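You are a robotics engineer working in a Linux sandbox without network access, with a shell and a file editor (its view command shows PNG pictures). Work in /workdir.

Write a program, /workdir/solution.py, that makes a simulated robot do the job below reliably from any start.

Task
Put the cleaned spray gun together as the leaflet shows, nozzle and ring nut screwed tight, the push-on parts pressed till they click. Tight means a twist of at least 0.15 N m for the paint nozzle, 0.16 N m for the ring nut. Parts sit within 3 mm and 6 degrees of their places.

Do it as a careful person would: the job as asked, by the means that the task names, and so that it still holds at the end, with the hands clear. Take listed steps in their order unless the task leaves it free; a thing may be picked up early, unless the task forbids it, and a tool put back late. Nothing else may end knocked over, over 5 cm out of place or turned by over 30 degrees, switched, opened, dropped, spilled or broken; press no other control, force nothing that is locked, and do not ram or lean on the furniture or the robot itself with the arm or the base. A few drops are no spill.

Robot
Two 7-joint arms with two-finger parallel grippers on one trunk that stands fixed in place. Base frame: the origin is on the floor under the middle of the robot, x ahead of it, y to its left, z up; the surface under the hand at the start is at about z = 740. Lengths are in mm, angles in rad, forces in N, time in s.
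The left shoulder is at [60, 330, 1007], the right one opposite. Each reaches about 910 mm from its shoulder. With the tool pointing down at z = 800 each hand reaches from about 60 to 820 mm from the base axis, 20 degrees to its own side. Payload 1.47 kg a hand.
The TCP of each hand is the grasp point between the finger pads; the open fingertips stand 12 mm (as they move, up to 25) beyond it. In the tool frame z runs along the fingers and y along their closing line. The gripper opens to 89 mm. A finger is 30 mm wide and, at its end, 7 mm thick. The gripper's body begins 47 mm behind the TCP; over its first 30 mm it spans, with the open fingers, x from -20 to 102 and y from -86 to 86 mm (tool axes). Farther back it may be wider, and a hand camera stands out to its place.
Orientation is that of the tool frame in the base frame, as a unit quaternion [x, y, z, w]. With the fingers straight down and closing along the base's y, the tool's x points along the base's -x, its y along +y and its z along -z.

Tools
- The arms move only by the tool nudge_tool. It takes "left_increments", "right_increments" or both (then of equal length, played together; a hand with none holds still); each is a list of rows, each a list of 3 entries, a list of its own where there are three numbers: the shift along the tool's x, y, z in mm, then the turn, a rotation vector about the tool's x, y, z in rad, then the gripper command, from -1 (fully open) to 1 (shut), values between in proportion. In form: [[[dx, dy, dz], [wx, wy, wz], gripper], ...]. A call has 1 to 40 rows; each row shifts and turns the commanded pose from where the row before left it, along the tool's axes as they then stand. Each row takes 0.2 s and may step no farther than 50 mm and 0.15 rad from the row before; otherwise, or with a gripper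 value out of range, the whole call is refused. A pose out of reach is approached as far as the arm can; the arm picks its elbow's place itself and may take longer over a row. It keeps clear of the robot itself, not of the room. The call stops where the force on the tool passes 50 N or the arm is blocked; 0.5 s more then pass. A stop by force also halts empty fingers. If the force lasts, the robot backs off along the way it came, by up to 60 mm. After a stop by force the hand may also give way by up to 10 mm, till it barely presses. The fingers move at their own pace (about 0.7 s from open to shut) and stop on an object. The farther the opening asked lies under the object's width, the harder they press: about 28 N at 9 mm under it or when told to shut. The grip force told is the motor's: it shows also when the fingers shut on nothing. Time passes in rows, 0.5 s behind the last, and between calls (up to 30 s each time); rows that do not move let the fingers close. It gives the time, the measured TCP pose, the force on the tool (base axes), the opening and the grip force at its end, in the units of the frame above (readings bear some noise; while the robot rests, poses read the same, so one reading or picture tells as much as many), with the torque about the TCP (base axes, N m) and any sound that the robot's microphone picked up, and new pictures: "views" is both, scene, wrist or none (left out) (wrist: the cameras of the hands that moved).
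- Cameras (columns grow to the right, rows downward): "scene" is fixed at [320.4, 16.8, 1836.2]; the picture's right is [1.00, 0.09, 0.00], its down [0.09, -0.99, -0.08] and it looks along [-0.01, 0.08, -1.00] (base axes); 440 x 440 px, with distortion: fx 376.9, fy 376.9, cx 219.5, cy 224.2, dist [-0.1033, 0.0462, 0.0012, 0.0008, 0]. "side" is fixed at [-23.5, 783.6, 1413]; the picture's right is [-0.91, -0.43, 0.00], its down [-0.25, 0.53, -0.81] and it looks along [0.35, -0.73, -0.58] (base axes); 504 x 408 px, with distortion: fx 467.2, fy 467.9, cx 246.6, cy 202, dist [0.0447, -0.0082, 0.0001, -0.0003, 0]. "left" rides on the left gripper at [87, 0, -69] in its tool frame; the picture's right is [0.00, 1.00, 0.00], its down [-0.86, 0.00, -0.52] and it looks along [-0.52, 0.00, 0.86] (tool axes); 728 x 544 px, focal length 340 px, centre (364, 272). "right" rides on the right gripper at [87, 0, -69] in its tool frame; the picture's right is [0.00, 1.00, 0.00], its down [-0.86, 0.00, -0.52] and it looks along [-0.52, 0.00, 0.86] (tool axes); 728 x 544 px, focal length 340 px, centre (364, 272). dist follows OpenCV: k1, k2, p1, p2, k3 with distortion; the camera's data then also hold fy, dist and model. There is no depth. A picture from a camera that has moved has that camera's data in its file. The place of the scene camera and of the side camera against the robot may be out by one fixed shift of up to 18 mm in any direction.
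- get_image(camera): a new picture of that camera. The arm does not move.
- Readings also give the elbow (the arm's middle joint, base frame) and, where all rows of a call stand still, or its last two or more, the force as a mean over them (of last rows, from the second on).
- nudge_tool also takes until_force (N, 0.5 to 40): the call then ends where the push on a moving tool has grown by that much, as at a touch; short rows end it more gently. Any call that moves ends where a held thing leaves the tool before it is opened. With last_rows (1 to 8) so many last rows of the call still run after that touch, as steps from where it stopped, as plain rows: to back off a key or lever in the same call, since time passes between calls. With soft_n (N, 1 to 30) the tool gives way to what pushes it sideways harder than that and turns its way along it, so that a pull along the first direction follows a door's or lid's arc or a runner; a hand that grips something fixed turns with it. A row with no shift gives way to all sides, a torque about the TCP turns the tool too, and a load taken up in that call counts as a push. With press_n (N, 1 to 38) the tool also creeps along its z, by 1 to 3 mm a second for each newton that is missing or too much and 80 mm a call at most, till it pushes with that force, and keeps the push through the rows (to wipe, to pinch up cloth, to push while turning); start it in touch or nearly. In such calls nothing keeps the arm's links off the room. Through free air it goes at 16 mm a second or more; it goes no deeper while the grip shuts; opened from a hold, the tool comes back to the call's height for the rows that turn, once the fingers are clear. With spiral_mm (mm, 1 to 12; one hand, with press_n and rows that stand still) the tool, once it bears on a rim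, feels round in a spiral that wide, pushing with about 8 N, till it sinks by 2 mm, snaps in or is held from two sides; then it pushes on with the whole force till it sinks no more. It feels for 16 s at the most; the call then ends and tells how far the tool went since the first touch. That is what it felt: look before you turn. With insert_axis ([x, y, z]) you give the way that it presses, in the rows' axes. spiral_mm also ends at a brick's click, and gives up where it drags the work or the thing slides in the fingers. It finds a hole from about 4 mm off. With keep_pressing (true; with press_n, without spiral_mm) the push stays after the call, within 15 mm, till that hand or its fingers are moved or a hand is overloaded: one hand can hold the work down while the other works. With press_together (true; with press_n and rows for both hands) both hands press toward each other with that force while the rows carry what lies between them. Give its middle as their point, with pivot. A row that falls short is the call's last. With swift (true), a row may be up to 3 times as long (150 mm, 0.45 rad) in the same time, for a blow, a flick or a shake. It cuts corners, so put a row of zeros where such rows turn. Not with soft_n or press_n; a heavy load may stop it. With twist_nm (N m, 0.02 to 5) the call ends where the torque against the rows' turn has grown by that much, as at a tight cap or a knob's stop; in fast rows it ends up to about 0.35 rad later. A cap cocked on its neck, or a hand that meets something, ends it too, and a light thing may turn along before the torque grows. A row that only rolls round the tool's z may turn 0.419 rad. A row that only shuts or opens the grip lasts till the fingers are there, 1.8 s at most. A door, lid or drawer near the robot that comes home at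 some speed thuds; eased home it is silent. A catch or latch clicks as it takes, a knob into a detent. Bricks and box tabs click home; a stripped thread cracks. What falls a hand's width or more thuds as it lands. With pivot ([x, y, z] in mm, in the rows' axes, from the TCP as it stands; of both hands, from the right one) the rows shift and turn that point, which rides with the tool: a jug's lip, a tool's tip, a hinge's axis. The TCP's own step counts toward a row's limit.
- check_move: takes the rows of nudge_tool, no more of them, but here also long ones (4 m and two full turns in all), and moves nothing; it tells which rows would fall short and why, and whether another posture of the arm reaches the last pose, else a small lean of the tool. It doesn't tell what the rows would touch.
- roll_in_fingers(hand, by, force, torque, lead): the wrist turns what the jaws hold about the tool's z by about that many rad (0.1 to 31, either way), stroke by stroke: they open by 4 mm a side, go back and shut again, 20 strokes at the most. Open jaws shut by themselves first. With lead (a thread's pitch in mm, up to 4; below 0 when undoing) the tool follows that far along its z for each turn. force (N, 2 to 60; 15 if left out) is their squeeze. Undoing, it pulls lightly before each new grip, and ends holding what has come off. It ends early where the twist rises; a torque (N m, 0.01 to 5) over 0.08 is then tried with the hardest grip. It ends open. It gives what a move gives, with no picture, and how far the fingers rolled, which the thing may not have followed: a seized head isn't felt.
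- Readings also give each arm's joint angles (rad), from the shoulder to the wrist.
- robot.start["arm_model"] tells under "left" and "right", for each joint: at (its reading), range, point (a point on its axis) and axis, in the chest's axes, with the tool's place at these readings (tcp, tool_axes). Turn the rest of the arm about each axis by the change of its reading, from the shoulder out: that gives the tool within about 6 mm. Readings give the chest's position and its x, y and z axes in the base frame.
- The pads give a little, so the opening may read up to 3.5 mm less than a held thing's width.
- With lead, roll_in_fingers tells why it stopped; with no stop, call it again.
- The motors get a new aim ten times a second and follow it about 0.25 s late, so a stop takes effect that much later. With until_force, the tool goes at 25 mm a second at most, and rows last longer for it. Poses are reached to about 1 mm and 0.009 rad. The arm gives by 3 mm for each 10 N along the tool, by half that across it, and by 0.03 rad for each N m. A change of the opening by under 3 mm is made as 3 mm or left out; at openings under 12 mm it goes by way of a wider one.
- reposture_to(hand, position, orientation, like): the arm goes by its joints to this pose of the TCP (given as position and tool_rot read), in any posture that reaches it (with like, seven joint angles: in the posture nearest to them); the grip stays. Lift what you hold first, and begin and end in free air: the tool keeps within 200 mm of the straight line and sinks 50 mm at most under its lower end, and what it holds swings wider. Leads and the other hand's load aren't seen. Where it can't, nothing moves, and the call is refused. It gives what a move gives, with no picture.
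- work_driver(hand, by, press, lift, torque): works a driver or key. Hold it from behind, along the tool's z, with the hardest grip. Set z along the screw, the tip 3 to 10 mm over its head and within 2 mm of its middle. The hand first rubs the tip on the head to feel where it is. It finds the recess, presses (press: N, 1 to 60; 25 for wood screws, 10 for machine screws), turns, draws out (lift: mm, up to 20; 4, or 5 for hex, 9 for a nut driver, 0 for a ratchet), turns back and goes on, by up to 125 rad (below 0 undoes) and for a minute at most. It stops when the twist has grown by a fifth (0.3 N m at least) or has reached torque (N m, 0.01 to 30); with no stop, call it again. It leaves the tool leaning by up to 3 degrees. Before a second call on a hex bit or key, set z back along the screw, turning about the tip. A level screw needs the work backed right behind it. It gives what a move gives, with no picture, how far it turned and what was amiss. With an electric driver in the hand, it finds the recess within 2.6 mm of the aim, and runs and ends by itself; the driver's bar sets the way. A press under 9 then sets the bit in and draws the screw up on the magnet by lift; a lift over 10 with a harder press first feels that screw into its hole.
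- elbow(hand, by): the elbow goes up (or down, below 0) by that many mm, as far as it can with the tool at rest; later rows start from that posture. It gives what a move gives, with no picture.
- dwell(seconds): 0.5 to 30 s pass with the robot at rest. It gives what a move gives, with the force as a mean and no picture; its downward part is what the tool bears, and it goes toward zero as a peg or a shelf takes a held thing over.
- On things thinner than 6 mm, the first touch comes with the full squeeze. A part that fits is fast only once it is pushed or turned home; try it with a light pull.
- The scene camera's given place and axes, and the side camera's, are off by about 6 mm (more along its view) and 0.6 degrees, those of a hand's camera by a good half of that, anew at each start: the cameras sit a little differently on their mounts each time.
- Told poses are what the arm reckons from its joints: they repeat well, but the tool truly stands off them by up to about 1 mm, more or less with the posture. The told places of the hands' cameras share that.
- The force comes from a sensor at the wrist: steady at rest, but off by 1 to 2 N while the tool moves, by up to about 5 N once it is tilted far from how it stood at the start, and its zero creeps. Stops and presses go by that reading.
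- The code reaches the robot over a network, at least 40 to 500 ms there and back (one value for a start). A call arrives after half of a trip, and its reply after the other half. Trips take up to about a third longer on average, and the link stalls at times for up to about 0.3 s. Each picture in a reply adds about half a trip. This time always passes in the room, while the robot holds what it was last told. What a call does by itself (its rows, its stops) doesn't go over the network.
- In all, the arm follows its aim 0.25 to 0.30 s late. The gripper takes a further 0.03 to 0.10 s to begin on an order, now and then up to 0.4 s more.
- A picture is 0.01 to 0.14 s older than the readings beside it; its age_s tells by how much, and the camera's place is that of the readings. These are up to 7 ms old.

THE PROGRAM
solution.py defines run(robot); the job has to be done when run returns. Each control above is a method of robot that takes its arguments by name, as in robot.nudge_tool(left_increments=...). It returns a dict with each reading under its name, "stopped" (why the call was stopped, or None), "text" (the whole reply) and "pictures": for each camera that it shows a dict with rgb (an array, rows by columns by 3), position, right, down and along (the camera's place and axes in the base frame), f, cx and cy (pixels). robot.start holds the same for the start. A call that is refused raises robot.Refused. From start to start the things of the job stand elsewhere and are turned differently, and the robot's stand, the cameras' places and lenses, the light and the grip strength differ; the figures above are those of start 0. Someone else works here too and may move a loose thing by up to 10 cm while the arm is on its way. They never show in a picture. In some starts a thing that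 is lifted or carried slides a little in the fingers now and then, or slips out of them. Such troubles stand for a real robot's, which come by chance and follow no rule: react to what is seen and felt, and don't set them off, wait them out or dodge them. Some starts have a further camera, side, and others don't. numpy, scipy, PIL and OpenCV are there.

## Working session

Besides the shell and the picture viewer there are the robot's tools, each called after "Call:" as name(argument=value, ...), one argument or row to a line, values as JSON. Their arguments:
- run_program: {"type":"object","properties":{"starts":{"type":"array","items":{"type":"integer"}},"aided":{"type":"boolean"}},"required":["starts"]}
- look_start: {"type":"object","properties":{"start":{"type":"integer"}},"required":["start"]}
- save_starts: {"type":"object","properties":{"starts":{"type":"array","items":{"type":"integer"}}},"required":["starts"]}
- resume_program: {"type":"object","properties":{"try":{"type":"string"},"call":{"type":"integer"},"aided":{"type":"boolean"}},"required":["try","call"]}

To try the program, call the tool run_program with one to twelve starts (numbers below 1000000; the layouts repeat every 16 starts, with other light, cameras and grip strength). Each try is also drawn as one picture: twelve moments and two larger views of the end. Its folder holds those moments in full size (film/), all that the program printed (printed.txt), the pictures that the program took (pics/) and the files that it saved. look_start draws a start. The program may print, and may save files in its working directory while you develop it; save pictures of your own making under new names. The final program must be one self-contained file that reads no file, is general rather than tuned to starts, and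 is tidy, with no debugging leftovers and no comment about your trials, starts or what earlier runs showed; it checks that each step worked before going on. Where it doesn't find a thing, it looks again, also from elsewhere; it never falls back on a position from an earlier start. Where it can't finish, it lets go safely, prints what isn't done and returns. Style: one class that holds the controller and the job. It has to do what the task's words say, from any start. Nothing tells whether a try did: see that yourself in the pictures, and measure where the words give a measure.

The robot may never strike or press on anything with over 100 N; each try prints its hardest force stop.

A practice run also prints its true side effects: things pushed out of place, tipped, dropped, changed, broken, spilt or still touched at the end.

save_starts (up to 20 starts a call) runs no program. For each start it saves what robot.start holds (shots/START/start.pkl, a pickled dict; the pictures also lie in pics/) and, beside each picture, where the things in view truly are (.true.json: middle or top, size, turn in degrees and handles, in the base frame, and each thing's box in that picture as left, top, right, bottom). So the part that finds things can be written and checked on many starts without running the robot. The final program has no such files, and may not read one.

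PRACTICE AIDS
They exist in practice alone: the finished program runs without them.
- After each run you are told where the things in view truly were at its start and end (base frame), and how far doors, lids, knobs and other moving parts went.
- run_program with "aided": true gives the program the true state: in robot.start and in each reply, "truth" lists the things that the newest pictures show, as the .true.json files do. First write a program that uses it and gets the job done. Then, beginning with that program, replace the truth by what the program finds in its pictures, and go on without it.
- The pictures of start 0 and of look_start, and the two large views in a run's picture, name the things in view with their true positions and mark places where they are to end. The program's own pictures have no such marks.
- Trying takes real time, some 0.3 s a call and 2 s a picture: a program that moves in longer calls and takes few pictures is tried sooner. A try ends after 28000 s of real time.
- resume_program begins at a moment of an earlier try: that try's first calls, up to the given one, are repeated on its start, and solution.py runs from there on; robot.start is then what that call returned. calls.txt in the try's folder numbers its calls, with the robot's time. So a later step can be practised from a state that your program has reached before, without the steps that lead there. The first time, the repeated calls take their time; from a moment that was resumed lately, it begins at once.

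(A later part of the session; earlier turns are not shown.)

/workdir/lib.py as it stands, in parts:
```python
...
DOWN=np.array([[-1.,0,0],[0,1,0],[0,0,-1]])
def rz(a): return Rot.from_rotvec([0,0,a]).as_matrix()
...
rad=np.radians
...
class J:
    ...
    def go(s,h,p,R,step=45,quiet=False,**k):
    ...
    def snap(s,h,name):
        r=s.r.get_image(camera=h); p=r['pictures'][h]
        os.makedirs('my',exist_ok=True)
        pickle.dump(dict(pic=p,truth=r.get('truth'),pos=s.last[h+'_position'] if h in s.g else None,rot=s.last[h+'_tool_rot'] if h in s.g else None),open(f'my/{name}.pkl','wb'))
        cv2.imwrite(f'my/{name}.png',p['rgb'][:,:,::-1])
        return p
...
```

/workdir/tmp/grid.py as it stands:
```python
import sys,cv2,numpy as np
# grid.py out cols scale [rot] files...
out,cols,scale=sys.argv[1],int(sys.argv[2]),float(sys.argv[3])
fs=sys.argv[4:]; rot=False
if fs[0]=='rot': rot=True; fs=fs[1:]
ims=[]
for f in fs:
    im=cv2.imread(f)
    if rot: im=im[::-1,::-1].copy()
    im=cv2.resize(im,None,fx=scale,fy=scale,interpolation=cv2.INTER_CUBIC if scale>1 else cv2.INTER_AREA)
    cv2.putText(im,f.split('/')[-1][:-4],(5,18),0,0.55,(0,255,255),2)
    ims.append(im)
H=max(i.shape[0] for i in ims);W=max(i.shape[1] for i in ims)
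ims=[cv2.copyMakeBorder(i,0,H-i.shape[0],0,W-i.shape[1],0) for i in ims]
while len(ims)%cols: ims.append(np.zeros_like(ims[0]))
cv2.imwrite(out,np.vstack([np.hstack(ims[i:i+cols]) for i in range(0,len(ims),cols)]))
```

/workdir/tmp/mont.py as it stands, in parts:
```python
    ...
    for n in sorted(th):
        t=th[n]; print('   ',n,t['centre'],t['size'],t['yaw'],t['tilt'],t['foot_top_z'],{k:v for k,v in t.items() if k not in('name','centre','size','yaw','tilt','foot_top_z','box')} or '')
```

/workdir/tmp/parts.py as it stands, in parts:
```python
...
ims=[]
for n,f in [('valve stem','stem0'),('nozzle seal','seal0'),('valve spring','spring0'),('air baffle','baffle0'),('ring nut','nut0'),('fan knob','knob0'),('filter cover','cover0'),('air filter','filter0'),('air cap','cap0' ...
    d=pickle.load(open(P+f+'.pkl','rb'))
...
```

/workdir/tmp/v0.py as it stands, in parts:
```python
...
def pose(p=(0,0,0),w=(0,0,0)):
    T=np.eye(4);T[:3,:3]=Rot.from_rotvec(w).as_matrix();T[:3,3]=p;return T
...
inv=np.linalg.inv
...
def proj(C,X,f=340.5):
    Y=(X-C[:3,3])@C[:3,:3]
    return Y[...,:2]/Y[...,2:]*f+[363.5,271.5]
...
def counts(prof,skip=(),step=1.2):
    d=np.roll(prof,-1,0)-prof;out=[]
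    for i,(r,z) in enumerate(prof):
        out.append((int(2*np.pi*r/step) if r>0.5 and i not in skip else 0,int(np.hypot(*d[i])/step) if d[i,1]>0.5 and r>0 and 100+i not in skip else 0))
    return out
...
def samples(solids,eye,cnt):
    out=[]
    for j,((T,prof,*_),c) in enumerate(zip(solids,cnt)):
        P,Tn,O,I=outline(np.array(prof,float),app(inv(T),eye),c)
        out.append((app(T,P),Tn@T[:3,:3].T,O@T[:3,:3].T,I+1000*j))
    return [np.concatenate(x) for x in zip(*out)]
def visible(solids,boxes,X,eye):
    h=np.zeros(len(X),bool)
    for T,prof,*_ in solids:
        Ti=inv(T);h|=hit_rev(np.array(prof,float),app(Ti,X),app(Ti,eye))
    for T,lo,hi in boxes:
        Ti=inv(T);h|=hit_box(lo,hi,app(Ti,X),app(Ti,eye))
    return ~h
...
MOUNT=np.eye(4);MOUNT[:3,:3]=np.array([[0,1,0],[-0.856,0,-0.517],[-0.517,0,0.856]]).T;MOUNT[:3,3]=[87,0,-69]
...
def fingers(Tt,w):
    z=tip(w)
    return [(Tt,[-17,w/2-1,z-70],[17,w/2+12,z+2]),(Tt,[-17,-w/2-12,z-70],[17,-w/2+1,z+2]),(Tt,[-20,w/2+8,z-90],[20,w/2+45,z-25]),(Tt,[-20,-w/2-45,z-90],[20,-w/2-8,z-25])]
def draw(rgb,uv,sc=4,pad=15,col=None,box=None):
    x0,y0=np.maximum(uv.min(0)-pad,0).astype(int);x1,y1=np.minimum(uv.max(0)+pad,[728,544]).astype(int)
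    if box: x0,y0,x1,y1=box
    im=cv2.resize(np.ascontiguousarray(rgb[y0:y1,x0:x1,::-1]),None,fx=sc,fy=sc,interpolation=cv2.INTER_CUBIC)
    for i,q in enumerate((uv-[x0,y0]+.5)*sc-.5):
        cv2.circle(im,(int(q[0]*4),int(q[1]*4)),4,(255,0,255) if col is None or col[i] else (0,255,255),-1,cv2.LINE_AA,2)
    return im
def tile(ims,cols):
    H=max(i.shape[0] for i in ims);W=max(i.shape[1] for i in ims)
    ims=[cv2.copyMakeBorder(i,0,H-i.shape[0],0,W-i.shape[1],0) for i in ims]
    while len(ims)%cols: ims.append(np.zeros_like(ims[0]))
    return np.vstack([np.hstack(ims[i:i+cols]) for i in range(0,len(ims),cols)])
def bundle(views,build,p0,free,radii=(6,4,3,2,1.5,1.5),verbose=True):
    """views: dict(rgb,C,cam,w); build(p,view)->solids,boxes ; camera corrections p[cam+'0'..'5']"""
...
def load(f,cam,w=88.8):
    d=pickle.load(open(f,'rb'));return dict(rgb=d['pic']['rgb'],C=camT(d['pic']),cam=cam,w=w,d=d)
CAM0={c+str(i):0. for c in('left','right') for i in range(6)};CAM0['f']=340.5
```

View /workdir/tmp/a.png

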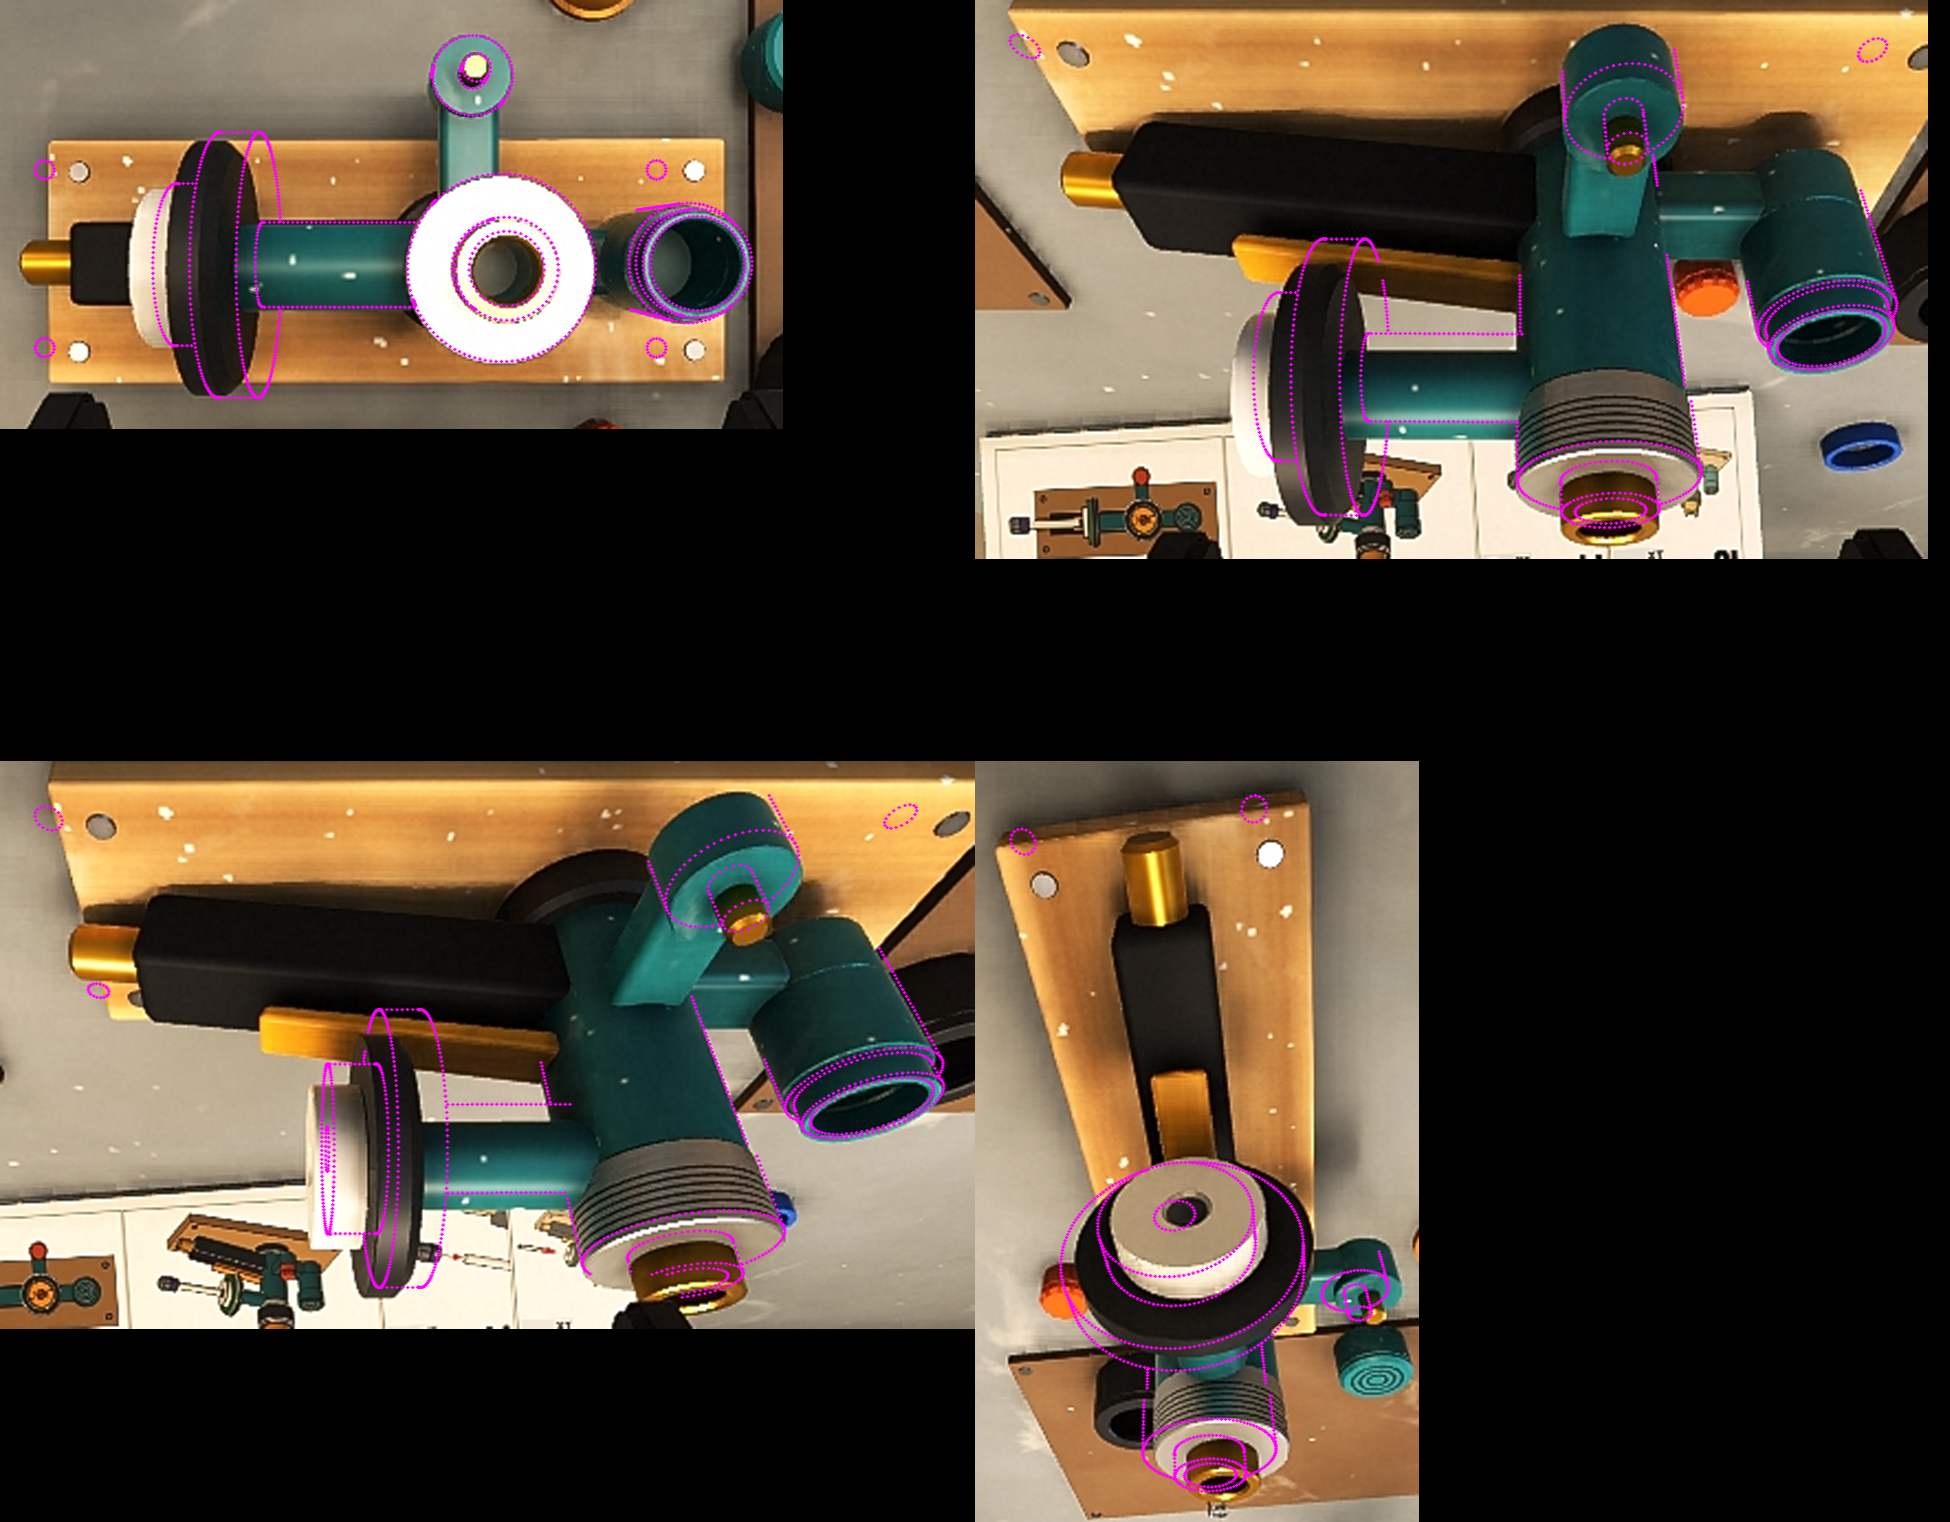

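```bash
cd /workdir; cat > tmp/gunfit2.py <<'EOF'
import sys;sys.path.insert(0,'tmp')
from gunfit import *
p.update(oz=135,ir=7.3,pz0=70,pz=80,cz=102,c0=63,c1=72,c2=84,cr=31,wr=19.5,ar=10.5,hr=5.3,tz=124)
for i,(x,y) in enumerate([(-33,-140),(-33,88),(33,-140),(33,88)]): p[f'sx{i}']=x;p[f'sy{i}']=y
V=[load(f'runs/003_start0/my/g{i}.pkl','right') for i in(0,5,6,7,1,2,3,4)]
V+=[load(f'runs/004_start0/my/c{h}{i}.pkl',h) for h in('right','left') for i in range(12)]
cams=[c+str(i) for c in('left','right') for i in range(6)]
p,_=bundle(V,build,p,cams+['gx','gy','yaw'],radii=(9,7,5,4))
geo=[k for k in p if k not in cams+['f','yaw','tz0']]
p,_=bundle(V,build,p,cams+geo,radii=(5,4,3,2,2,1.5))
print({k:round(float(x),2) for k,x in p.items()})
pickle.dump(p,open('tmp/gunp.pkl','wb'))
cv2.imwrite('tmp/a.png',tile([draw(v['rgb'],v['uv'],2.2,col=v['good']) for v in [V[i] for i in(1,3,12,26)]],2))
EOF
time python3 tmp/gunfit2.py
```

```text
9 36229 med 1.983
7 36207 med 1.596
5 36218 med 1.229
4 36245 med 1.026
5 36226 med 1.019
4 35605 med 0.811
3 35590 med 0.642
2 35763 med 0.508
2 35846 med 0.482
1.5 35870 med 0.437
{'left0': 1.57, 'left1': -1.15, 'left2': -2.55, 'left3': -1.48, 'left4': -3.9, 'left5': 0.12, 'right0': -4.68, 'right1': -0.04, 'right2': 0.42, 'right3': 0.88, 'right4': 0.67, 'right5': 0.63, 'f': 340.5, 'gx': 424.76, 'gy': 60.41, 'yaw': -0.7, 'br': 20.48, 'tz0': 105.0, 'tr': 20.74, 'tz': 124.74, 'oz': 135.13, 'ir': 7.65, 'fx': -0.01, 'fy': 60.47, 'fr0': 16.72, 'fz0': 74.99, 'fr': 14.55, 'fz': 83.85, 'fi': 13.46, 'px': -56.23, 'py': -0.37, 'pr0': 11.74, 'pz0': 70.01, 'pr': 3.3, 'pz': 80.49, 'cx': 0.12, 'cz': 99.95, 'ar': 10.99, 'c0': 62.79, 'cr': 31.76, 'c1': 71.9, 'wr': 19.82, 'c2': 83.87, 'hr': 6.6, 'sz': 15.97, 'sr': 3.3, 'or': 10.8, 'sx0': -32.69, 'sy0': -138.08, 'sx1':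 -33.32, 'sy1': 87.84, 'sx2': 33.2, 'sy2': -137.8, 'sx3': 32.69, 'sy3': 87.95}
real	0m41.077s
user	0m42.158s
sys	0m0.572s
```

View /workdir/tmp/a.png

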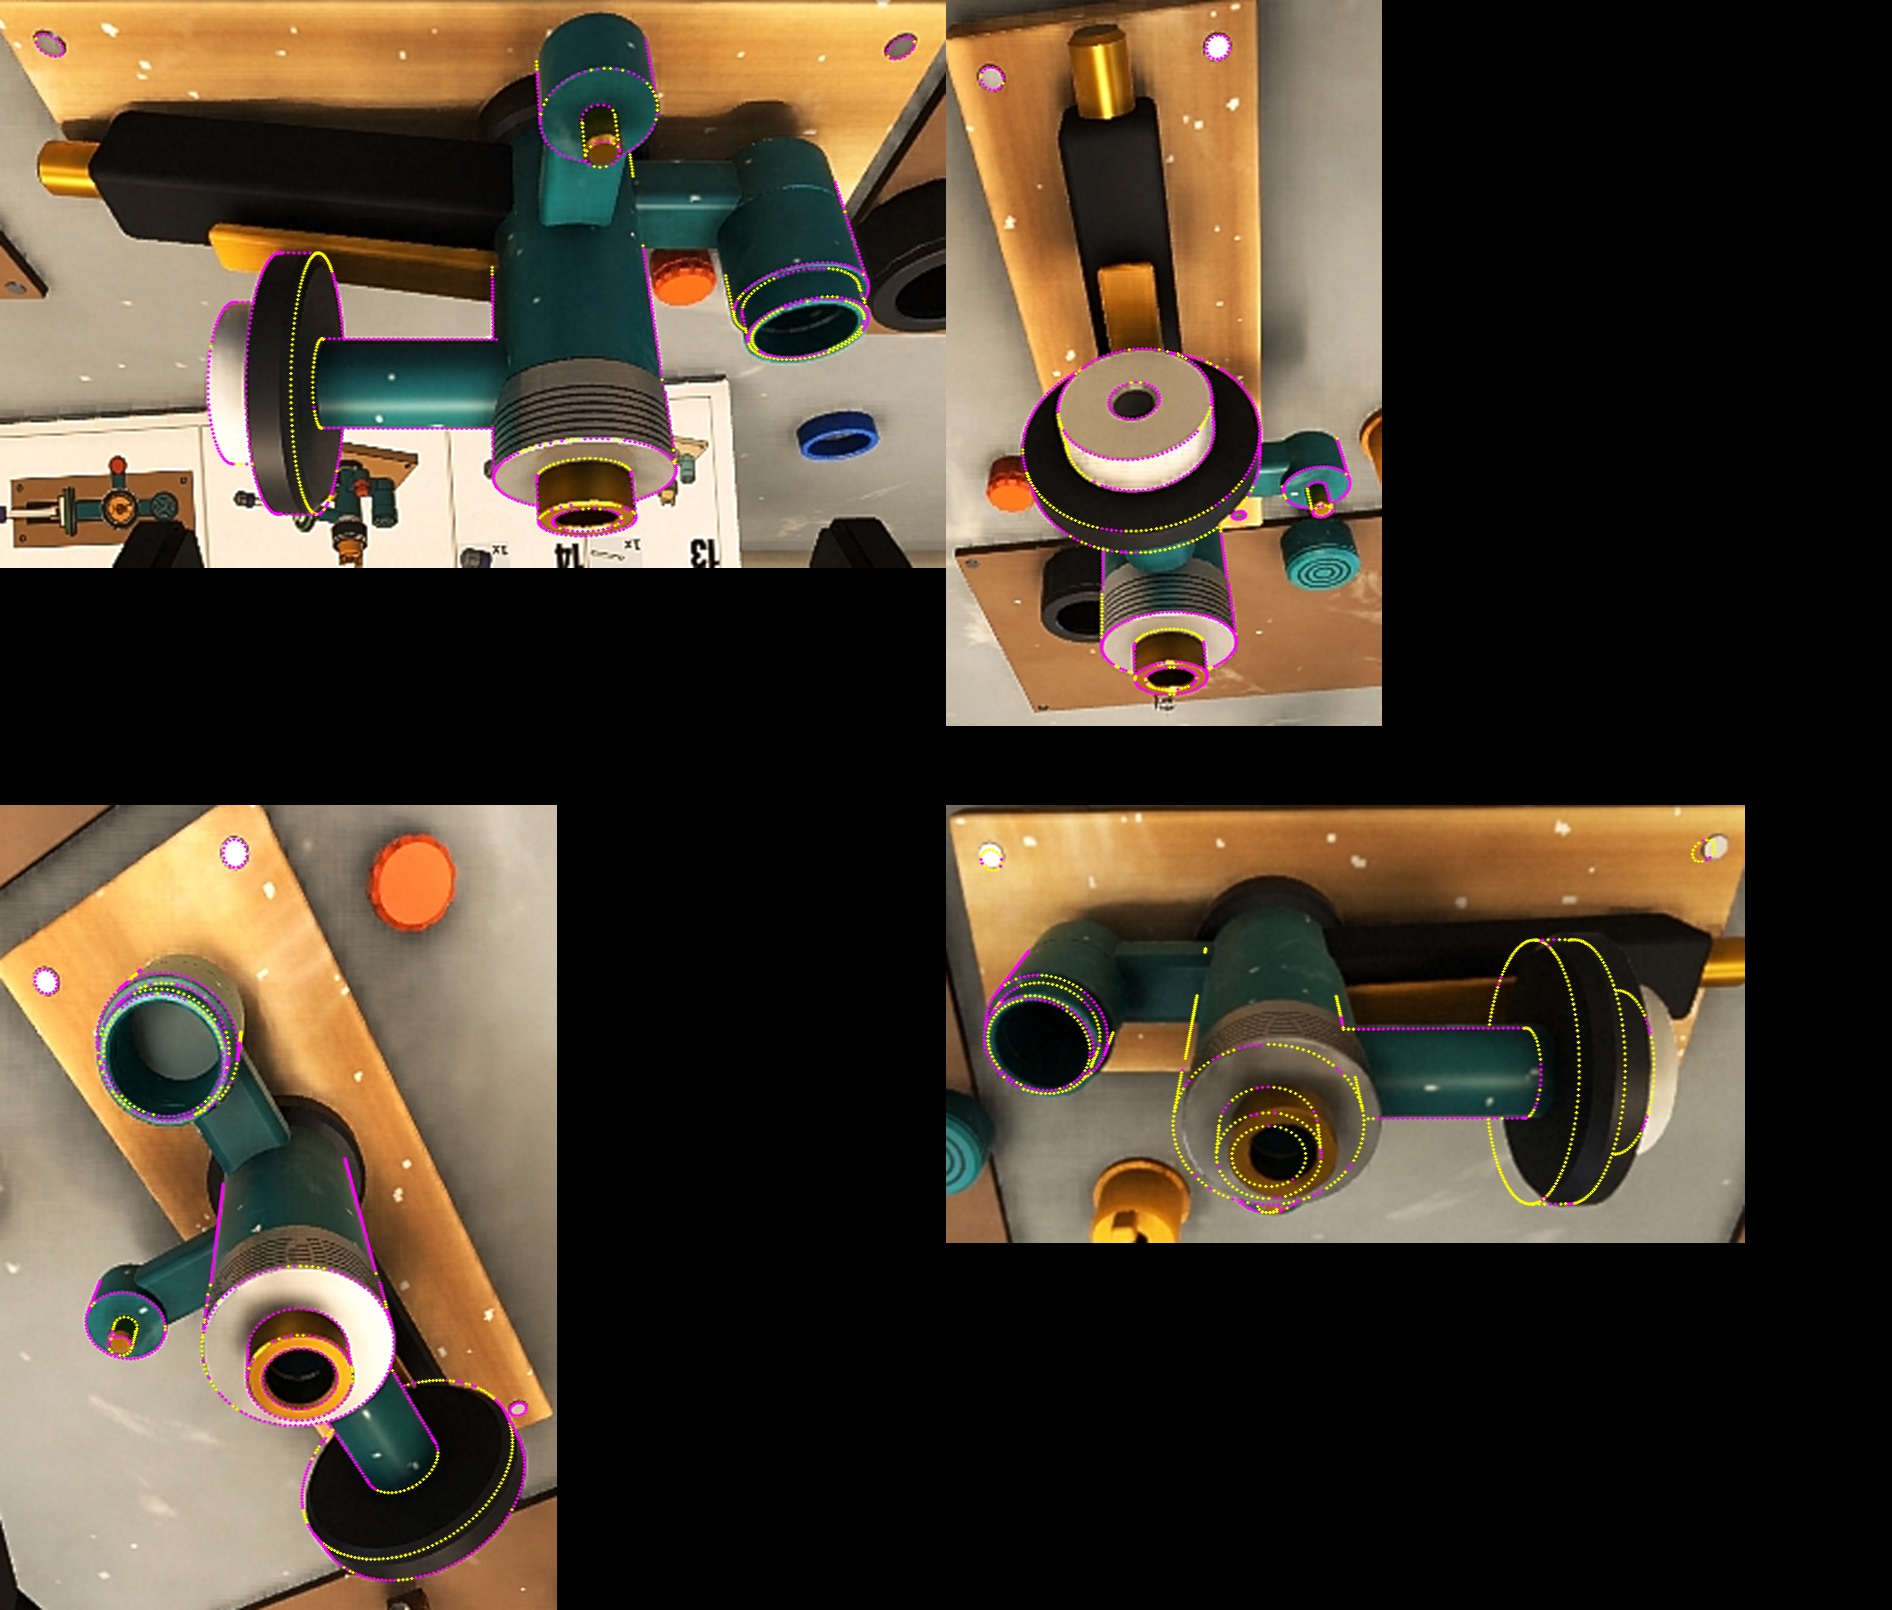

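```bash
cd /workdir; cat >> tmp/v0.py <<'EOF'
def coarse(v,build,p,R=20):
    sol,box=build(p,v);cnt=[counts(np.array(s[1],float),s[2] if len(s)>2 else (),2.5) for s in sol]
    c=v['cam'];C=v['C']@pose([p[c+str(i)] for i in range(3)],np.array([p[c+str(i)] for i in range(3,6)])/200)
    X,Tn,O,I=samples(sol,C[:3,3],cnt)
    uv=proj(C,X);t=proj(C,X+.1*Tn)-uv;n=np.stack([t[:,1],-t[:,0]],1)/np.linalg.norm(t,axis=1)[:,None]
    ok=visible(sol,box+fingers(C@inv(MOUNT),v['w']),X+.15*O,C[:3,3])&(uv>R+2).all(1)&(uv<[725-R,541-R]).all(1)
    im=cv2.GaussianBlur(v['rgb'].astype(np.float32),(0,0),1.2);gx=cv2.Sobel(im,-1,1,0)/8;gy=cv2.Sobel(im,-1,0,1)/8
    S=0
    for (x,y),m in zip(uv[ok].round().astype(int),n[ok]):
        a=gx[y-R:y+R+1,x-R:x+R+1];b=gy[y-R:y+R+1,x-R:x+R+1]
        al=np.linalg.norm(a*m[0]+b*m[1],axis=2);ac=np.linalg.norm(a*m[1]-b*m[0],axis=2)
        S=S+(al-ac)/(al+ac+4)
    j,i=np.unravel_index(S.argmax(),S.shape)
    return np.array([i-R,j-R]),np.median((X[ok]-C[:3,3])@C[:3,2])
EOF
cat > tmp/gunfit3.py <<'EOF'
import sys;sys.path.insert(0,'tmp')
from v0 import *
def build(p,v):
    G=pose([p['gx'],p['gy'],740],[0,0,p['yaw']/200])
    S=[(G,[(0,20),(p['br'],20),(p['br'],p['tz0']),(p['tr'],p['tz0']+.01),(p['tr'],p['tz']-p['tc']),(p['tr']-p['tc'],p['tz']),(p['or'],p['tz']),(p['or'],p['oz']-p['oc']),(p['or']-p['oc'],p['oz']),(p['ir']+p['ic'],p['oz']),(p['ir'],p['oz']-p['ic']),(p['ir'],100),(0,100)],(1,2,11)),
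       (G@pose([p['fx'],p['fy'],0]),[(0,50),(p['fr0'],50),(p['fr0'],p['fz0']),(p['fr'],p['fz0']),(p['fr'],p['fz']-p['fc']),(p['fr']-p['fc'],p['fz']),(p['fi'],p['fz']),(p['fi'],51),(0,51)],(1,3,7)),
       (G@pose([p['px'],p['py'],0]),[(0,p['pb']),(p['pr0'],p['pb']),(p['pr0'],p['pz0']),(p['pr'],p['pz0']),(p['pr'],p['pz']-p['pc']),(p['pr']-p['pc'],p['pz']),(0,p['pz'])],()),
       (G@pose([p['cx'],0,p['cz']],[np.pi/2,0,0]),[(0,18),(p['ar'],18),(p['ar'],p['c0']),(p['cr']-p['cc'],p['c0']),(p['cr'],p['c0']+p['cc']),(p['cr'],p['c1']),(p['wr'],p['c1']),(p['wr'],p['c2']-p['wc']),(p['wr']-p['wc'],p['c2']),(p['hr']+p['hc'],p['c2']),(p['hr'],p['c2']-p['hc']),(p['hr'],60),(0,60)],(1,3,11))]
    for i in range(4): S.append((G@pose([p[f'sx{i}'],p[f'sy{i}'],0]),[(0,p['sz']-1),(p['sr'],p['sz']-1),(p['sr'],p['sz']),(0,p['sz'])],(1,101)))
    B=[(G,[-50,-8,48],[0,8,68]),(G,[-10,0,38],[10,50,56]),(G,[-14,-130,25],[14,0,62])]
    return S,B
if __name__=='__main__':
    p=pickle.load(open('tmp/gunp.pkl','rb'))
    p.update(CAM0);p.update(gx=425,gy=60,yaw=0,tr=21,tc=.8,tz=125,oc=.8,ic=.8,ir=7.1,fr=15,fc=.6,fi=13.2,pb=50,pr=4,pc=1,cc=2,c0=62,cr=32,c1=72,wr=20,wc=.8,hr=5.3,hc=1.2,c2=84,cz=100,fr0=17,pr0=12);p['or']=11
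    V=[load(f'runs/003_start0/my/g{i}.pkl','right') for i in(0,5,6,7,1,2,3,4)]
    V+=[load(f'runs/004_start0/my/c{h}{i}.pkl',h) for h in('right','left') for i in range(12)]
    for v in V:
        v['C0']=v['C'].copy()
        s,z=coarse(v,build,p);v['C']=v['C']@pose([-s[0]*z/340,-s[1]*z/340,0])
    geo=[k for k in p if k not in list(CAM0)+['gx','gy','yaw','tz']]
    for rep in range(3):
        for v in V:
            c=v['cam'];q,(I,r,W)=bundle([v],build,p,[c+str(i) for i in range(6)],radii=(5,4,3,3,2,2) if rep==0 else(2,1.5),verbose=False)
            v['C']=v['C']@pose([q[c+str(i)] for i in range(3)],np.array([q[c+str(i)] for i in range(3,6)])/200)
            D=inv(v['C0'])@v['C']
            if rep==2: print(c,D[:3,3].round(2),(Rot.from_matrix(D[:3,:3]).as_rotvec()*1000).round(1),np.median(abs(r[W>.5])).round(2))
        p,_=bundle(V,build,p,geo,radii=(2.5,2,1.5))
    print({k:round(float(p[k]),2) for k in geo})
    pickle.dump((p,[(v['cam'],v['C0'],v['C']) for v in V]),open('tmp/gunp3.pkl','wb'))
    cv2.imwrite('tmp/a.png',tile([draw(v['rgb'],v['uv'],2.6,col=v['good']) for v in [V[i] for i in(1,26)]],1))
EOF
time python3 tmp/gunfit3.py
```

```text
2.5 44557 med 0.293
2 44975 med 0.278
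1.5 44685 med 0.27
2.5 44680 med 0.229
2 44282 med 0.222
1.5 44319 med 0.214
right [-4.81 -0.05  0.18] [2.6 2.  0.5] 0.19
right [-5.13 -0.8   0.47] [0.2 4.  0.5] 0.27
right [-5.18  0.25  0.37] [ 5.4  3.3 -1.4] 0.38
right [-5.68 -0.27  0.03] [6.4 6.6 1.3] 0.24
right [-4.41  0.26  0.37] [ 3.5 -0.2  0.2] 0.23
right [-5.07 -0.14  0.04] [3.2 4.1 0.6] 0.18
right [-5.39 -0.05  0.49] [2.3 4.  0.5] 0.25
right [-5.2   0.25  0.49] [ 5.   4.5 -1.6] 0.27
right [-5.72  0.17  0.35] [ 5.   5.9 -2.5] 0.25
right [-5.22  0.01  0.21] [2.1 3.3 0.1] 0.18
right [-5.36  0.03  0.22] [3.8 7.1 1. ] 0.2
right [-5.26 -0.15  0.26] [ 2.7  5.1 -0.8] 0.2
right [-4.73  0.08  0.25] [4.3 5.7 1.8] 0.19
right [-4.85  0.19  0.03] [ 5.1  4.1 -0.1] 0.17
right [-4.35  0.05  0.08] [7.2 4.4 3.6] 0.22
right [-4.55 -0.46  0.  ] [5.  4.3 1.2] 0.18
right [-4.91  0.1   0.22] [7.5 4.3 1.7] 0.25
right [-5.05 -0.67  0.14] [5.1 2.9 1.2] 0.16
right [-5.38  0.25  0.11] [7.  4.8 0.5] 0.3
right [-4.87 -0.38 -0.09] [3.7 2.7 0.8] 0.15
left [-1.07  0.65  2.31] [ 3.3 -4.8 -2.4] 0.26
left [-0.71  0.77  2.28] [ 2.7 -6.4 -1.2] 0.17
left [-1.55  0.3   1.35] [ 4.5 -5.1 -0.5] 0.22
left [-1.36  0.11  2.37] [ 3.2 -6.3 -1.1] 0.19
left [-2.32  0.21  1.54] [ 3.7 -6.5 -0.4] 0.2
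left [-2.24  0.26  1.96] [ 4.7 -7.2 -0.7] 0.17
left [-2.61  0.93  2.3 ] [ 4.3 -7.7  2.1] 0.26
left [-2.97  1.16  2.37] [ 3.8 -7.5 -1.5] 0.18
left [-2.41  2.43  2.95] [ 6.1 -6.4 -0.4] 0.26
left [-2.22  1.88  2.25] [ 3.5 -7.  -0.9] 0.18
left [-1.32  2.57  3.1 ] [ 7.7 -5.1 -1.9] 0.32
left [-0.93  2.1   2.38] [ 2.6 -8.1 -1.1] 0.21
2.5 44464 med 0.224
2 44271 med 0.217
1.5 44297 med 0.209
{'br': 20.59, 'tz0': 104.57, 'tr': 20.7, 'oz': 135.09, 'ir': 7.62, 'fx': -0.12, 'fy': 60.2, 'fr0': 17.0, 'fz0': 74.98, 'fr': 14.56, 'fz': 84.34, 'fi': 13.16, 'px': -56.2, 'py': -0.1, 'pr0': 11.81, 'pz0': 69.68, 'pr': 3.94, 'pz': 79.64, 'cx': 0.13, 'cz': 99.94, 'ar': 11.05, 'c0': 61.69, 'cr': 31.92, 'c1': 71.85, 'wr': 19.84, 'c2': 84.0, 'hr': 5.34, 'sz': 15.46, 'sr': 3.32, 'or': 11.05, 'sx0': -32.73, 'sy0': -138.43, 'sx1': -33.22, 'sy1': 88.09, 'sx2': 33.32, 'sy2': -138.34, 'sx3': 32.96, 'sy3': 88.24, 'tc': 0.07, 'oc': 0.64, 'ic': -0.0, 'fc': -0.02, 'pb': 52.59, 'pc': 0.88, 'cc': 3.38, 'wc': 0.03, 'hc': 1.18}
real	1m10.060s
user	1m10.930s
sys	0m0.792s
```

```bash
cd /workdir; cat >> lib.py <<'EOF'
def tip(w): return 12+np.sqrt(55**2-(35.465-(88.8-w)/2)**2)-42.04
def gv(w): return float(np.clip(1-w/44.4,-1,1))
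def grip(j,h,w,n=1,**k):
    j.g[h]=gv(w); j.last=j.r.nudge_tool(**{h+'_increments':[[[0,0,0],[0,0,0],j.g[h]]]*n},**k)
    print('grip',w,j.last[h+'_grip_width'],j.last[h+'_grasp_force'],j.last[h+'_contact_force'],j.last['stopped'])
def truth(j):
    r=j.r.get_image(camera='scene'); return {t['name']:t for t in r['truth']}
def quat(R): return Rot.from_matrix(R).as_quat().tolist()
EOF
cat > solution.py <<'EOF'
import sys; sys.path.insert(0,'/workdir')
from lib import *
def run(robot):
    sys.stdout=open('log.txt','w',buffering=1)
    j=J(robot)
    T={t['name']:t for t in robot.start['truth']}
    print(robot.check_move(left_increments=[[[250,-100,0],[0,0,0],-1],[[0,0,250],[0,0,0],-1]])['text'])
    print(robot.check_move(right_increments=[[[0,0,0],[0,0,-2.5],-1],[[0,0,50],[0,0,0],-1]])['text'])
    print(robot.check_move(right_increments=[[[-500,0,0],[0,0,0],-1],[[0,0,50],[0,0,0],-1]])['text'])
    R=np.array([[0,0,-1],[-1,0,0],[0,1,0]]).T
    R=np.array([[0,0,-1],np.cross([0,1,0],[0,0,-1]),[0,1,0]]).T
    j.go('right',[450,-200,1050],DOWN)
    j.last=robot.reposture_to(hand='right',position=[520,-110,1080],orientation=quat(R)); print(j.last['text'])
    C=np.array([520,-179,993.])
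    h='left'
    Y=rz(rad(-90))@DOWN
    for n,w in [('fan knob',24),('air filter',24),('filter cover',38),('valve spring',13),('valve stem',13),('nozzle seal',31),('air baffle',41),('air cap',36),('ring nut',54),('paint nozzle',29)]:
        t=T[n];p=np.array(t['centre']);f,top=t['foot_top_z'];s=n.split()[1]
        R=rz(rad(-60))@DOWN
        zt={'knob':f+6,'filter':top-14,'cover':f+9,'spring':top-12,'stem':f+20,'seal':f-1,'baffle':f+4,'cap':f+20,'nut':f+14,'nozzle':f+6}[s]
        if s=='nozzle': R=rz(rad(t['yaw']-90-360))@DOWN
        z=zt+tip(w)
        j.g[h]=gv(w+22)
        j.go(h,[p[0],p[1],960],R); j.go(h,[p[0],p[1],z+50],R); j.snap(h,s+'_a')
        j.go(h,[p[0],p[1],z],R,step=20); j.snap(h,s+'_b')
        grip(j,h,w-2); grip(j,h,w-5); grip(j,h,0); j.snap(h,s+'_c')
        j.go(h,[p[0],p[1],1020],R)
        j.go(h,C+[0,150,35],Y); j.snap('right',s+'_side'); j.snap(h,s+'_d')
        j.go(h,C+[0,150,135],Y); j.snap('right',s+'_below')
        print('width',j.last['left_grip_width'])
        j.go(h,[p[0],p[1],1020],R);j.go(h,[p[0],p[1],z+10],R);j.go(h,[p[0],p[1],z-2],R,step=3,until_force=2)
        grip(j,h,w+22)
        j.go(h,[p[0],p[1],960],R)
EOF
```

```text
(no output)
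```

Call:
run_program(
  starts=[3],
  aided=true,
)

```text
start 3: the program crashed; ended at 41 s after 43 calls; force stops 3, the hardest at 55 N; side effects: none; picture: runs/005_start3/film.png
truly, at the start (base frame, mm): valve spring middle [473.0, 211.0, 764.0], turned 81.0 degrees; valve stem middle [476.0, 99.0, 772.0], turned 140.0 degrees; nozzle seal middle [325.0, 240.0, 757.0], turned -90.0 degrees; air baffle middle [362.0, 13.0, 746.0], turned -118.0 degrees; air cap middle [646.0, 278.0, 761.0], turned 146.0 degrees; air filter middle [561.0, 201.0, 767.0], turned 96.0 degrees; paint nozzle middle [514.0, 323.0, 754.0], turned 43.0 degrees; ring nut middle [420.0, 153.0, 760.0], turned -85.0 degrees; filter cover middle [331.0, 357.0, 750.0], turned 12.0 degrees; fan knob middle [534.0, -13.0, 748.0], turned 62.0 degrees; cup gasket middle [523.0, -317.0, 775.0], turned -180.0 degrees; suction tube middle [414.0, -310.0, 763.0], turned 0.0 degrees; tube strainer middle [331.0, -314.0, 764.0], turned 180.0 degrees; flow cup middle [510.0, 460.0, 781.0], turned -90.0 degrees; paint sieve middle [410.0, 460.0, 762.0], turned -90.0 degrees; bubble level middle [330.0, 460.0, 759.0], turned -90.0 degrees
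truly, at the end (base frame, mm): valve spring middle [473.0, 211.0, 764.0], turned 81.0 degrees; valve stem middle [476.0, 99.0, 772.0], turned 140.0 degrees; nozzle seal middle [325.0, 240.0, 757.0], turned -90.0 degrees; air baffle middle [362.0, 13.0, 746.0], turned -118.0 degrees; air cap middle [646.0, 278.0, 761.0], turned 146.0 degrees; air filter middle [561.0, 201.0, 767.0], turned 96.0 degrees; paint nozzle middle [514.0, 323.0, 754.0], turned 43.0 degrees; ring nut middle [420.0, 153.0, 760.0], turned -85.0 degrees; filter cover middle [331.0, 357.0, 750.0], turned 12.0 degrees; fan knob middle [534.0, -13.0, 748.0], turned 62.0 degrees; cup gasket middle [523.0, -317.0, 775.0], turned -180.0 degrees; suction tube middle [414.0, -310.0, 763.0], turned 0.0 degrees; tube strainer middle [331.0, -314.0, 764.0], turned 180.0 degrees; leaflet middle [747.0, -39.0, 873.0], turned -84.0 degrees; paint sieve middle [410.0, 460.0, 762.0], turned -90.0 degrees; bubble level middle [330.0, 460.0, 759.0], turned -90.0 degrees
Traceback (most recent call last):
  File "solution.py", line 31, in run
    j.go(h,[p[0],p[1],1020],R);j.go(h,[p[0],p[1],z+10],R);j.go(h,[p[0],p[1],z-2],R,step=3,until_force=2)
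                                                          ~~~~^^^^^^^^^^^^^^^^^^^^^^^^^^^^^^^^^^^^^^^^^^
  File "/workdir/lib.py", line 21, in go
    s.last=s.r.nudge_tool(**{h+'_increments':rows},**k)
           ~~~~~~~~~~~~~~^^^^^^^^^^^^^^^^^^^^^^^^^^^^^^
Refused: the rows must be a list of 1 to 40 entries
```

```bash
cd /workdir; grep -v "^go.*None" runs/005_start3/log.txt | cut -c1-600
```

```text
every row is in reach
right hand would fall short: row 1, 2 (row 1: the arm would meet the robot's body; short by 0.0 mm and 0.698 rad; another posture of the arm reaches the last pose)
right hand would fall short: row 1, 2 (row 1: the arm is stretched; short by 214.0 mm and 0.0 rad; no clear posture reaches the last pose from here)
time: 6.6
left_position: [406.7, 220.9, 1061.5]
left_tool_rot: [0.0, 1.0, 0.001, 0.0]
left_contact_force: [0.0, 0.2, -0.1]
left_ft_torque: [-0.02, -0.01, 0.0]
left_grip_width: 88.8
left_grasp_force: 0.1
left_joint angles: [1.454, -0.679, -0.831, 2.128, -0.483, 1.52, -2.367]
left_elbow: [79.9, 489.9, 1257.0]
right_position: [520.1, -110.4, 1080.3]
right_tool_rot: [-0.5, 0.5, 0.5, 0.5]
right_contact_force: [3.5, 3.0, -1.4]
right_ft_torque: [0.27, -0.03, 0.55]
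right_grip_width: 88.8
right_grasp_force: 0.1
right_joint angles: [-0.164, 0.133, 0.101, 2.138, 1.518, 1.607, 0.873]
right_elbow: [150.0, -339.1, 1291.0]
chest position: [0.0, -0.0, 1006.8]
chest axes: [[1.0, 0.0, 0.0], [0.0, 1.0, 0.0], [0.0, 0.0, 1.0]]
go left [534.  -13.  820.9] err [ 5.7 -0.4 15.7] [-0.017 -0.006  0.009] stopped in row 4 (left hand): the force on the tool passed its limit at 50 N (the readings are from after the stop); the commanded pose is now the measured one 10.7 [1.2, -0.2, 1.5]
go left [534.  -13.  770.9] err [10.2 -0.6 59.9] [-0.033  0.003  0.016] stopped in row 3 (left hand): the force on the tool passed its limit at 50 N (the readings are from after the stop); the commanded pose is now the measured one 12.1 [-0.1, 0.2, -0.2]
grip 22 22.5 0.1 [-0.1, 0.4, 0.0] None
grip 19 19.2 0.0 [-0.1, 0.4, -0.2] None
grip 0 0.0 21.2 [-0.1, 0.2, 0.0] None
width 0.0
go left [534.  -13.  780.9] err [ 3.  -3.5 47.3] [-0.04   0.011 -0.003] stopped in row 6 (left hand): the force on the tool passed its limit at 55 N (the readings are from after the stop); the commanded pose is now the measured one 23.9 [0.1, 0.6, 1.1]
go left [534.  -13.  768.9] err [ 3.4 -3.4 59.8] [-0.036  0.002 -0.   ] stopped in row 2 (left hand): the force on the tool changed by as much as was asked; the commanded pose now lies on the row's line, as far along as the tool got 25.0 [-0.1, 0.1, 0.7]
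grip 46 42.8 0.1 [19.2, 3.3, -5.0] None
grip 22 22.0 0.1 [0.1, 0.4, -0.1] None
grip 19 19.2 0.0 [-0.2, 0.2, 0.0] None
grip 0 0.0 22.0 [0.0, 0.2, 0.1] None
width 0.0
```

```bash
cd /workdir; ls runs/005_start3/my; P=runs/005_start3/my; python3 tmp/grid.py tmp/a.png 2 1.1 rot $P/knob_side.png $P/knob_below.png;  python3 -c "
import pickle,numpy as np
for s in range(16):
  d=pickle.load(open(f'shots/{s}/start.pkl','rb'))
  print(s,d['left_joint angles'],d['right_joint angles'],d['left_tool_rot'],d['right_tool_rot'],d['chest position'])
"
```

```text
filter_a.pkl
filter_a.png
filter_b.pkl
filter_b.png
filter_below.pkl
filter_below.png
filter_c.pkl
filter_c.png
filter_d.pkl
filter_d.png
filter_side.pkl
filter_side.png
knob_a.pkl
knob_a.png
knob_b.pkl
knob_b.png
knob_below.pkl
knob_below.png
knob_c.pkl
knob_c.png
knob_d.pkl
knob_d.png
knob_side.pkl
knob_side.png
0 [-1.278, -0.454, 0.915, 1.929, 0.354, 1.506, 2.702] [0.058, 0.175, 0.485, 1.58, -0.082, 1.407, -2.592] [0.0, 1.0, 0.0, 0.0] [0.0, 1.0, 0.001, 0.0] [0.0, 0.0, 1006.9]
1 [1.068, -0.494, -0.4, 2.065, -0.187, 1.539, -2.424] [1.066, -0.476, -0.396, 2.039, -0.178, 1.548, -2.426] [0.001, 1.0, 0.001, 0.0] [0.0, 1.0, 0.0, 0.0] [-0.1, -0.0, 1007.1]
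2 [-0.733, -0.609, 0.403, 2.204, 0.227, 1.51, 2.733] [0.716, 0.005, 0.086, 1.609, 0.0, 1.525, -2.34] [-0.002, 1.0, 0.0, 0.0] [-0.001, 1.0, 0.0, 0.0] [-0.1, 0.1, 1007.0]
3 [1.456, -0.679, -0.831, 2.126, -0.483, 1.52, -2.367] [1.018, -0.414, -0.351, 2.009, -0.138, 1.525, -2.442] [0.0, 1.0, 0.001, 0.0] [-0.001, 1.0, 0.0, 0.0] [0.0, -0.0, 1006.8]
4 [0.864, -0.597, -0.452, 2.018, -0.25, 1.67, -2.683] [0.459, 0.068, 0.164, 1.503, -0.01, 1.573, -2.519] [0.0, 1.0, 0.0, 0.0] [0.0, 1.0, 0.0, 0.0] [-0.0, 0.0, 1007.0]
5 [0.922, -0.178, -0.407, 1.991, -0.073, 1.316, -2.604] [1.463, -0.475, -0.873, 2.086, -0.365, 1.388, -2.421] [0.0, 1.0, 0.0, 0.0] [0.001, 1.0, -0.001, 0.0] [0.1, -0.1, 1007.0]
6 [0.325, 0.194, 0.347, 1.597, -0.068, 1.363, -2.461] [-1.044, -0.747, 0.508, 2.042, 0.342, 1.768, 2.557] [0.0, 1.0, 0.001, 0.001] [0.001, 1.0, 0.0, -0.001] [-0.0, -0.0, 1007.0]
7 [0.885, -0.59, -0.487, 2.182, -0.264, 1.496, -2.649] [0.454, 0.019, 0.063, 1.723, -0.002, 1.398, -2.623] [-0.001, 1.0, 0.0, 0.0] [0.0, 1.0, 0.0, 0.0] [0.1, 0.2, 1007.1]
8 [0.567, -0.157, 0.124, 1.838, 0.019, 1.461, -2.452] [1.292, -0.726, -0.731, 2.178, -0.459, 1.552, -2.429] [0.0, 1.0, 0.0, 0.0] [0.0, 1.0, 0.0, -0.001] [-0.2, -0.0, 1007.1]
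9 [1.269, -0.421, -0.73, 2.073, -0.279, 1.396, -2.506] [0.794, -0.274, -0.136, 2.03, -0.037, 1.384, -2.471] [-0.001, 1.0, 0.0, 0.0] [0.0, 1.0, 0.0, 0.0] [0.1, 0.1, 1006.9]
10 [-1.669, -0.272, 0.489, 1.792, 0.127, 1.592, 1.95] [0.682, -0.206, -0.003, 1.988, 0.0, 1.36, -2.463] [0.0, 1.0, 0.0, 0.0] [0.0, 1.0, 0.0, 0.0] [0.0, 0.1, 1007.0]
11 [-1.407, -0.456, 0.972, 1.934, 0.374, 1.484, 2.621] [0.67, -0.101, 0.068, 1.848, 0.007, 1.395, -2.405] [0.0, 1.0, 0.0, 0.0] [-0.001, 1.0, 0.0, 0.0] [0.0, 0.0, 1007.0]
12 [0.663, -0.349, -0.262, 2.091, -0.091, 1.389, -2.709] [1.466, -0.469, -0.874, 2.087, -0.363, 1.381, -2.423] [0.0, 1.0, 0.0, 0.0] [-0.001, 1.0, -0.001, 0.001] [-0.2, 0.0, 1007.0]
13 [1.089, -0.468, -0.412, 2.054, -0.187, 1.525, -2.414] [0.789, -0.276, -0.129, 2.04, -0.037, 1.375, -2.471] [0.0, 1.0, 0.003, 0.0] [0.0, 1.0, 0.0, 0.0] [-0.1, 0.1, 1007.0]
14 [1.091, -0.71, -0.408, 2.056, -0.267, 1.749, -2.414] [0.634, -0.183, 0.042, 1.789, 0.007, 1.536, -2.468] [0.0, 1.0, 0.0, 0.0] [0.0, 1.0, 0.0, 0.0] [-0.1, -0.1, 1006.8]
15 [0.988, -0.749, -0.539, 2.152, -0.356, 1.658, -2.599] [0.787, -0.143, -0.272, 1.962, -0.04, 1.318, -2.615] [0.0, 1.0, -0.001, -0.001] [-0.001, 1.0, 0.0, 0.0] [0.2, 0.1, 1007.0]
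```

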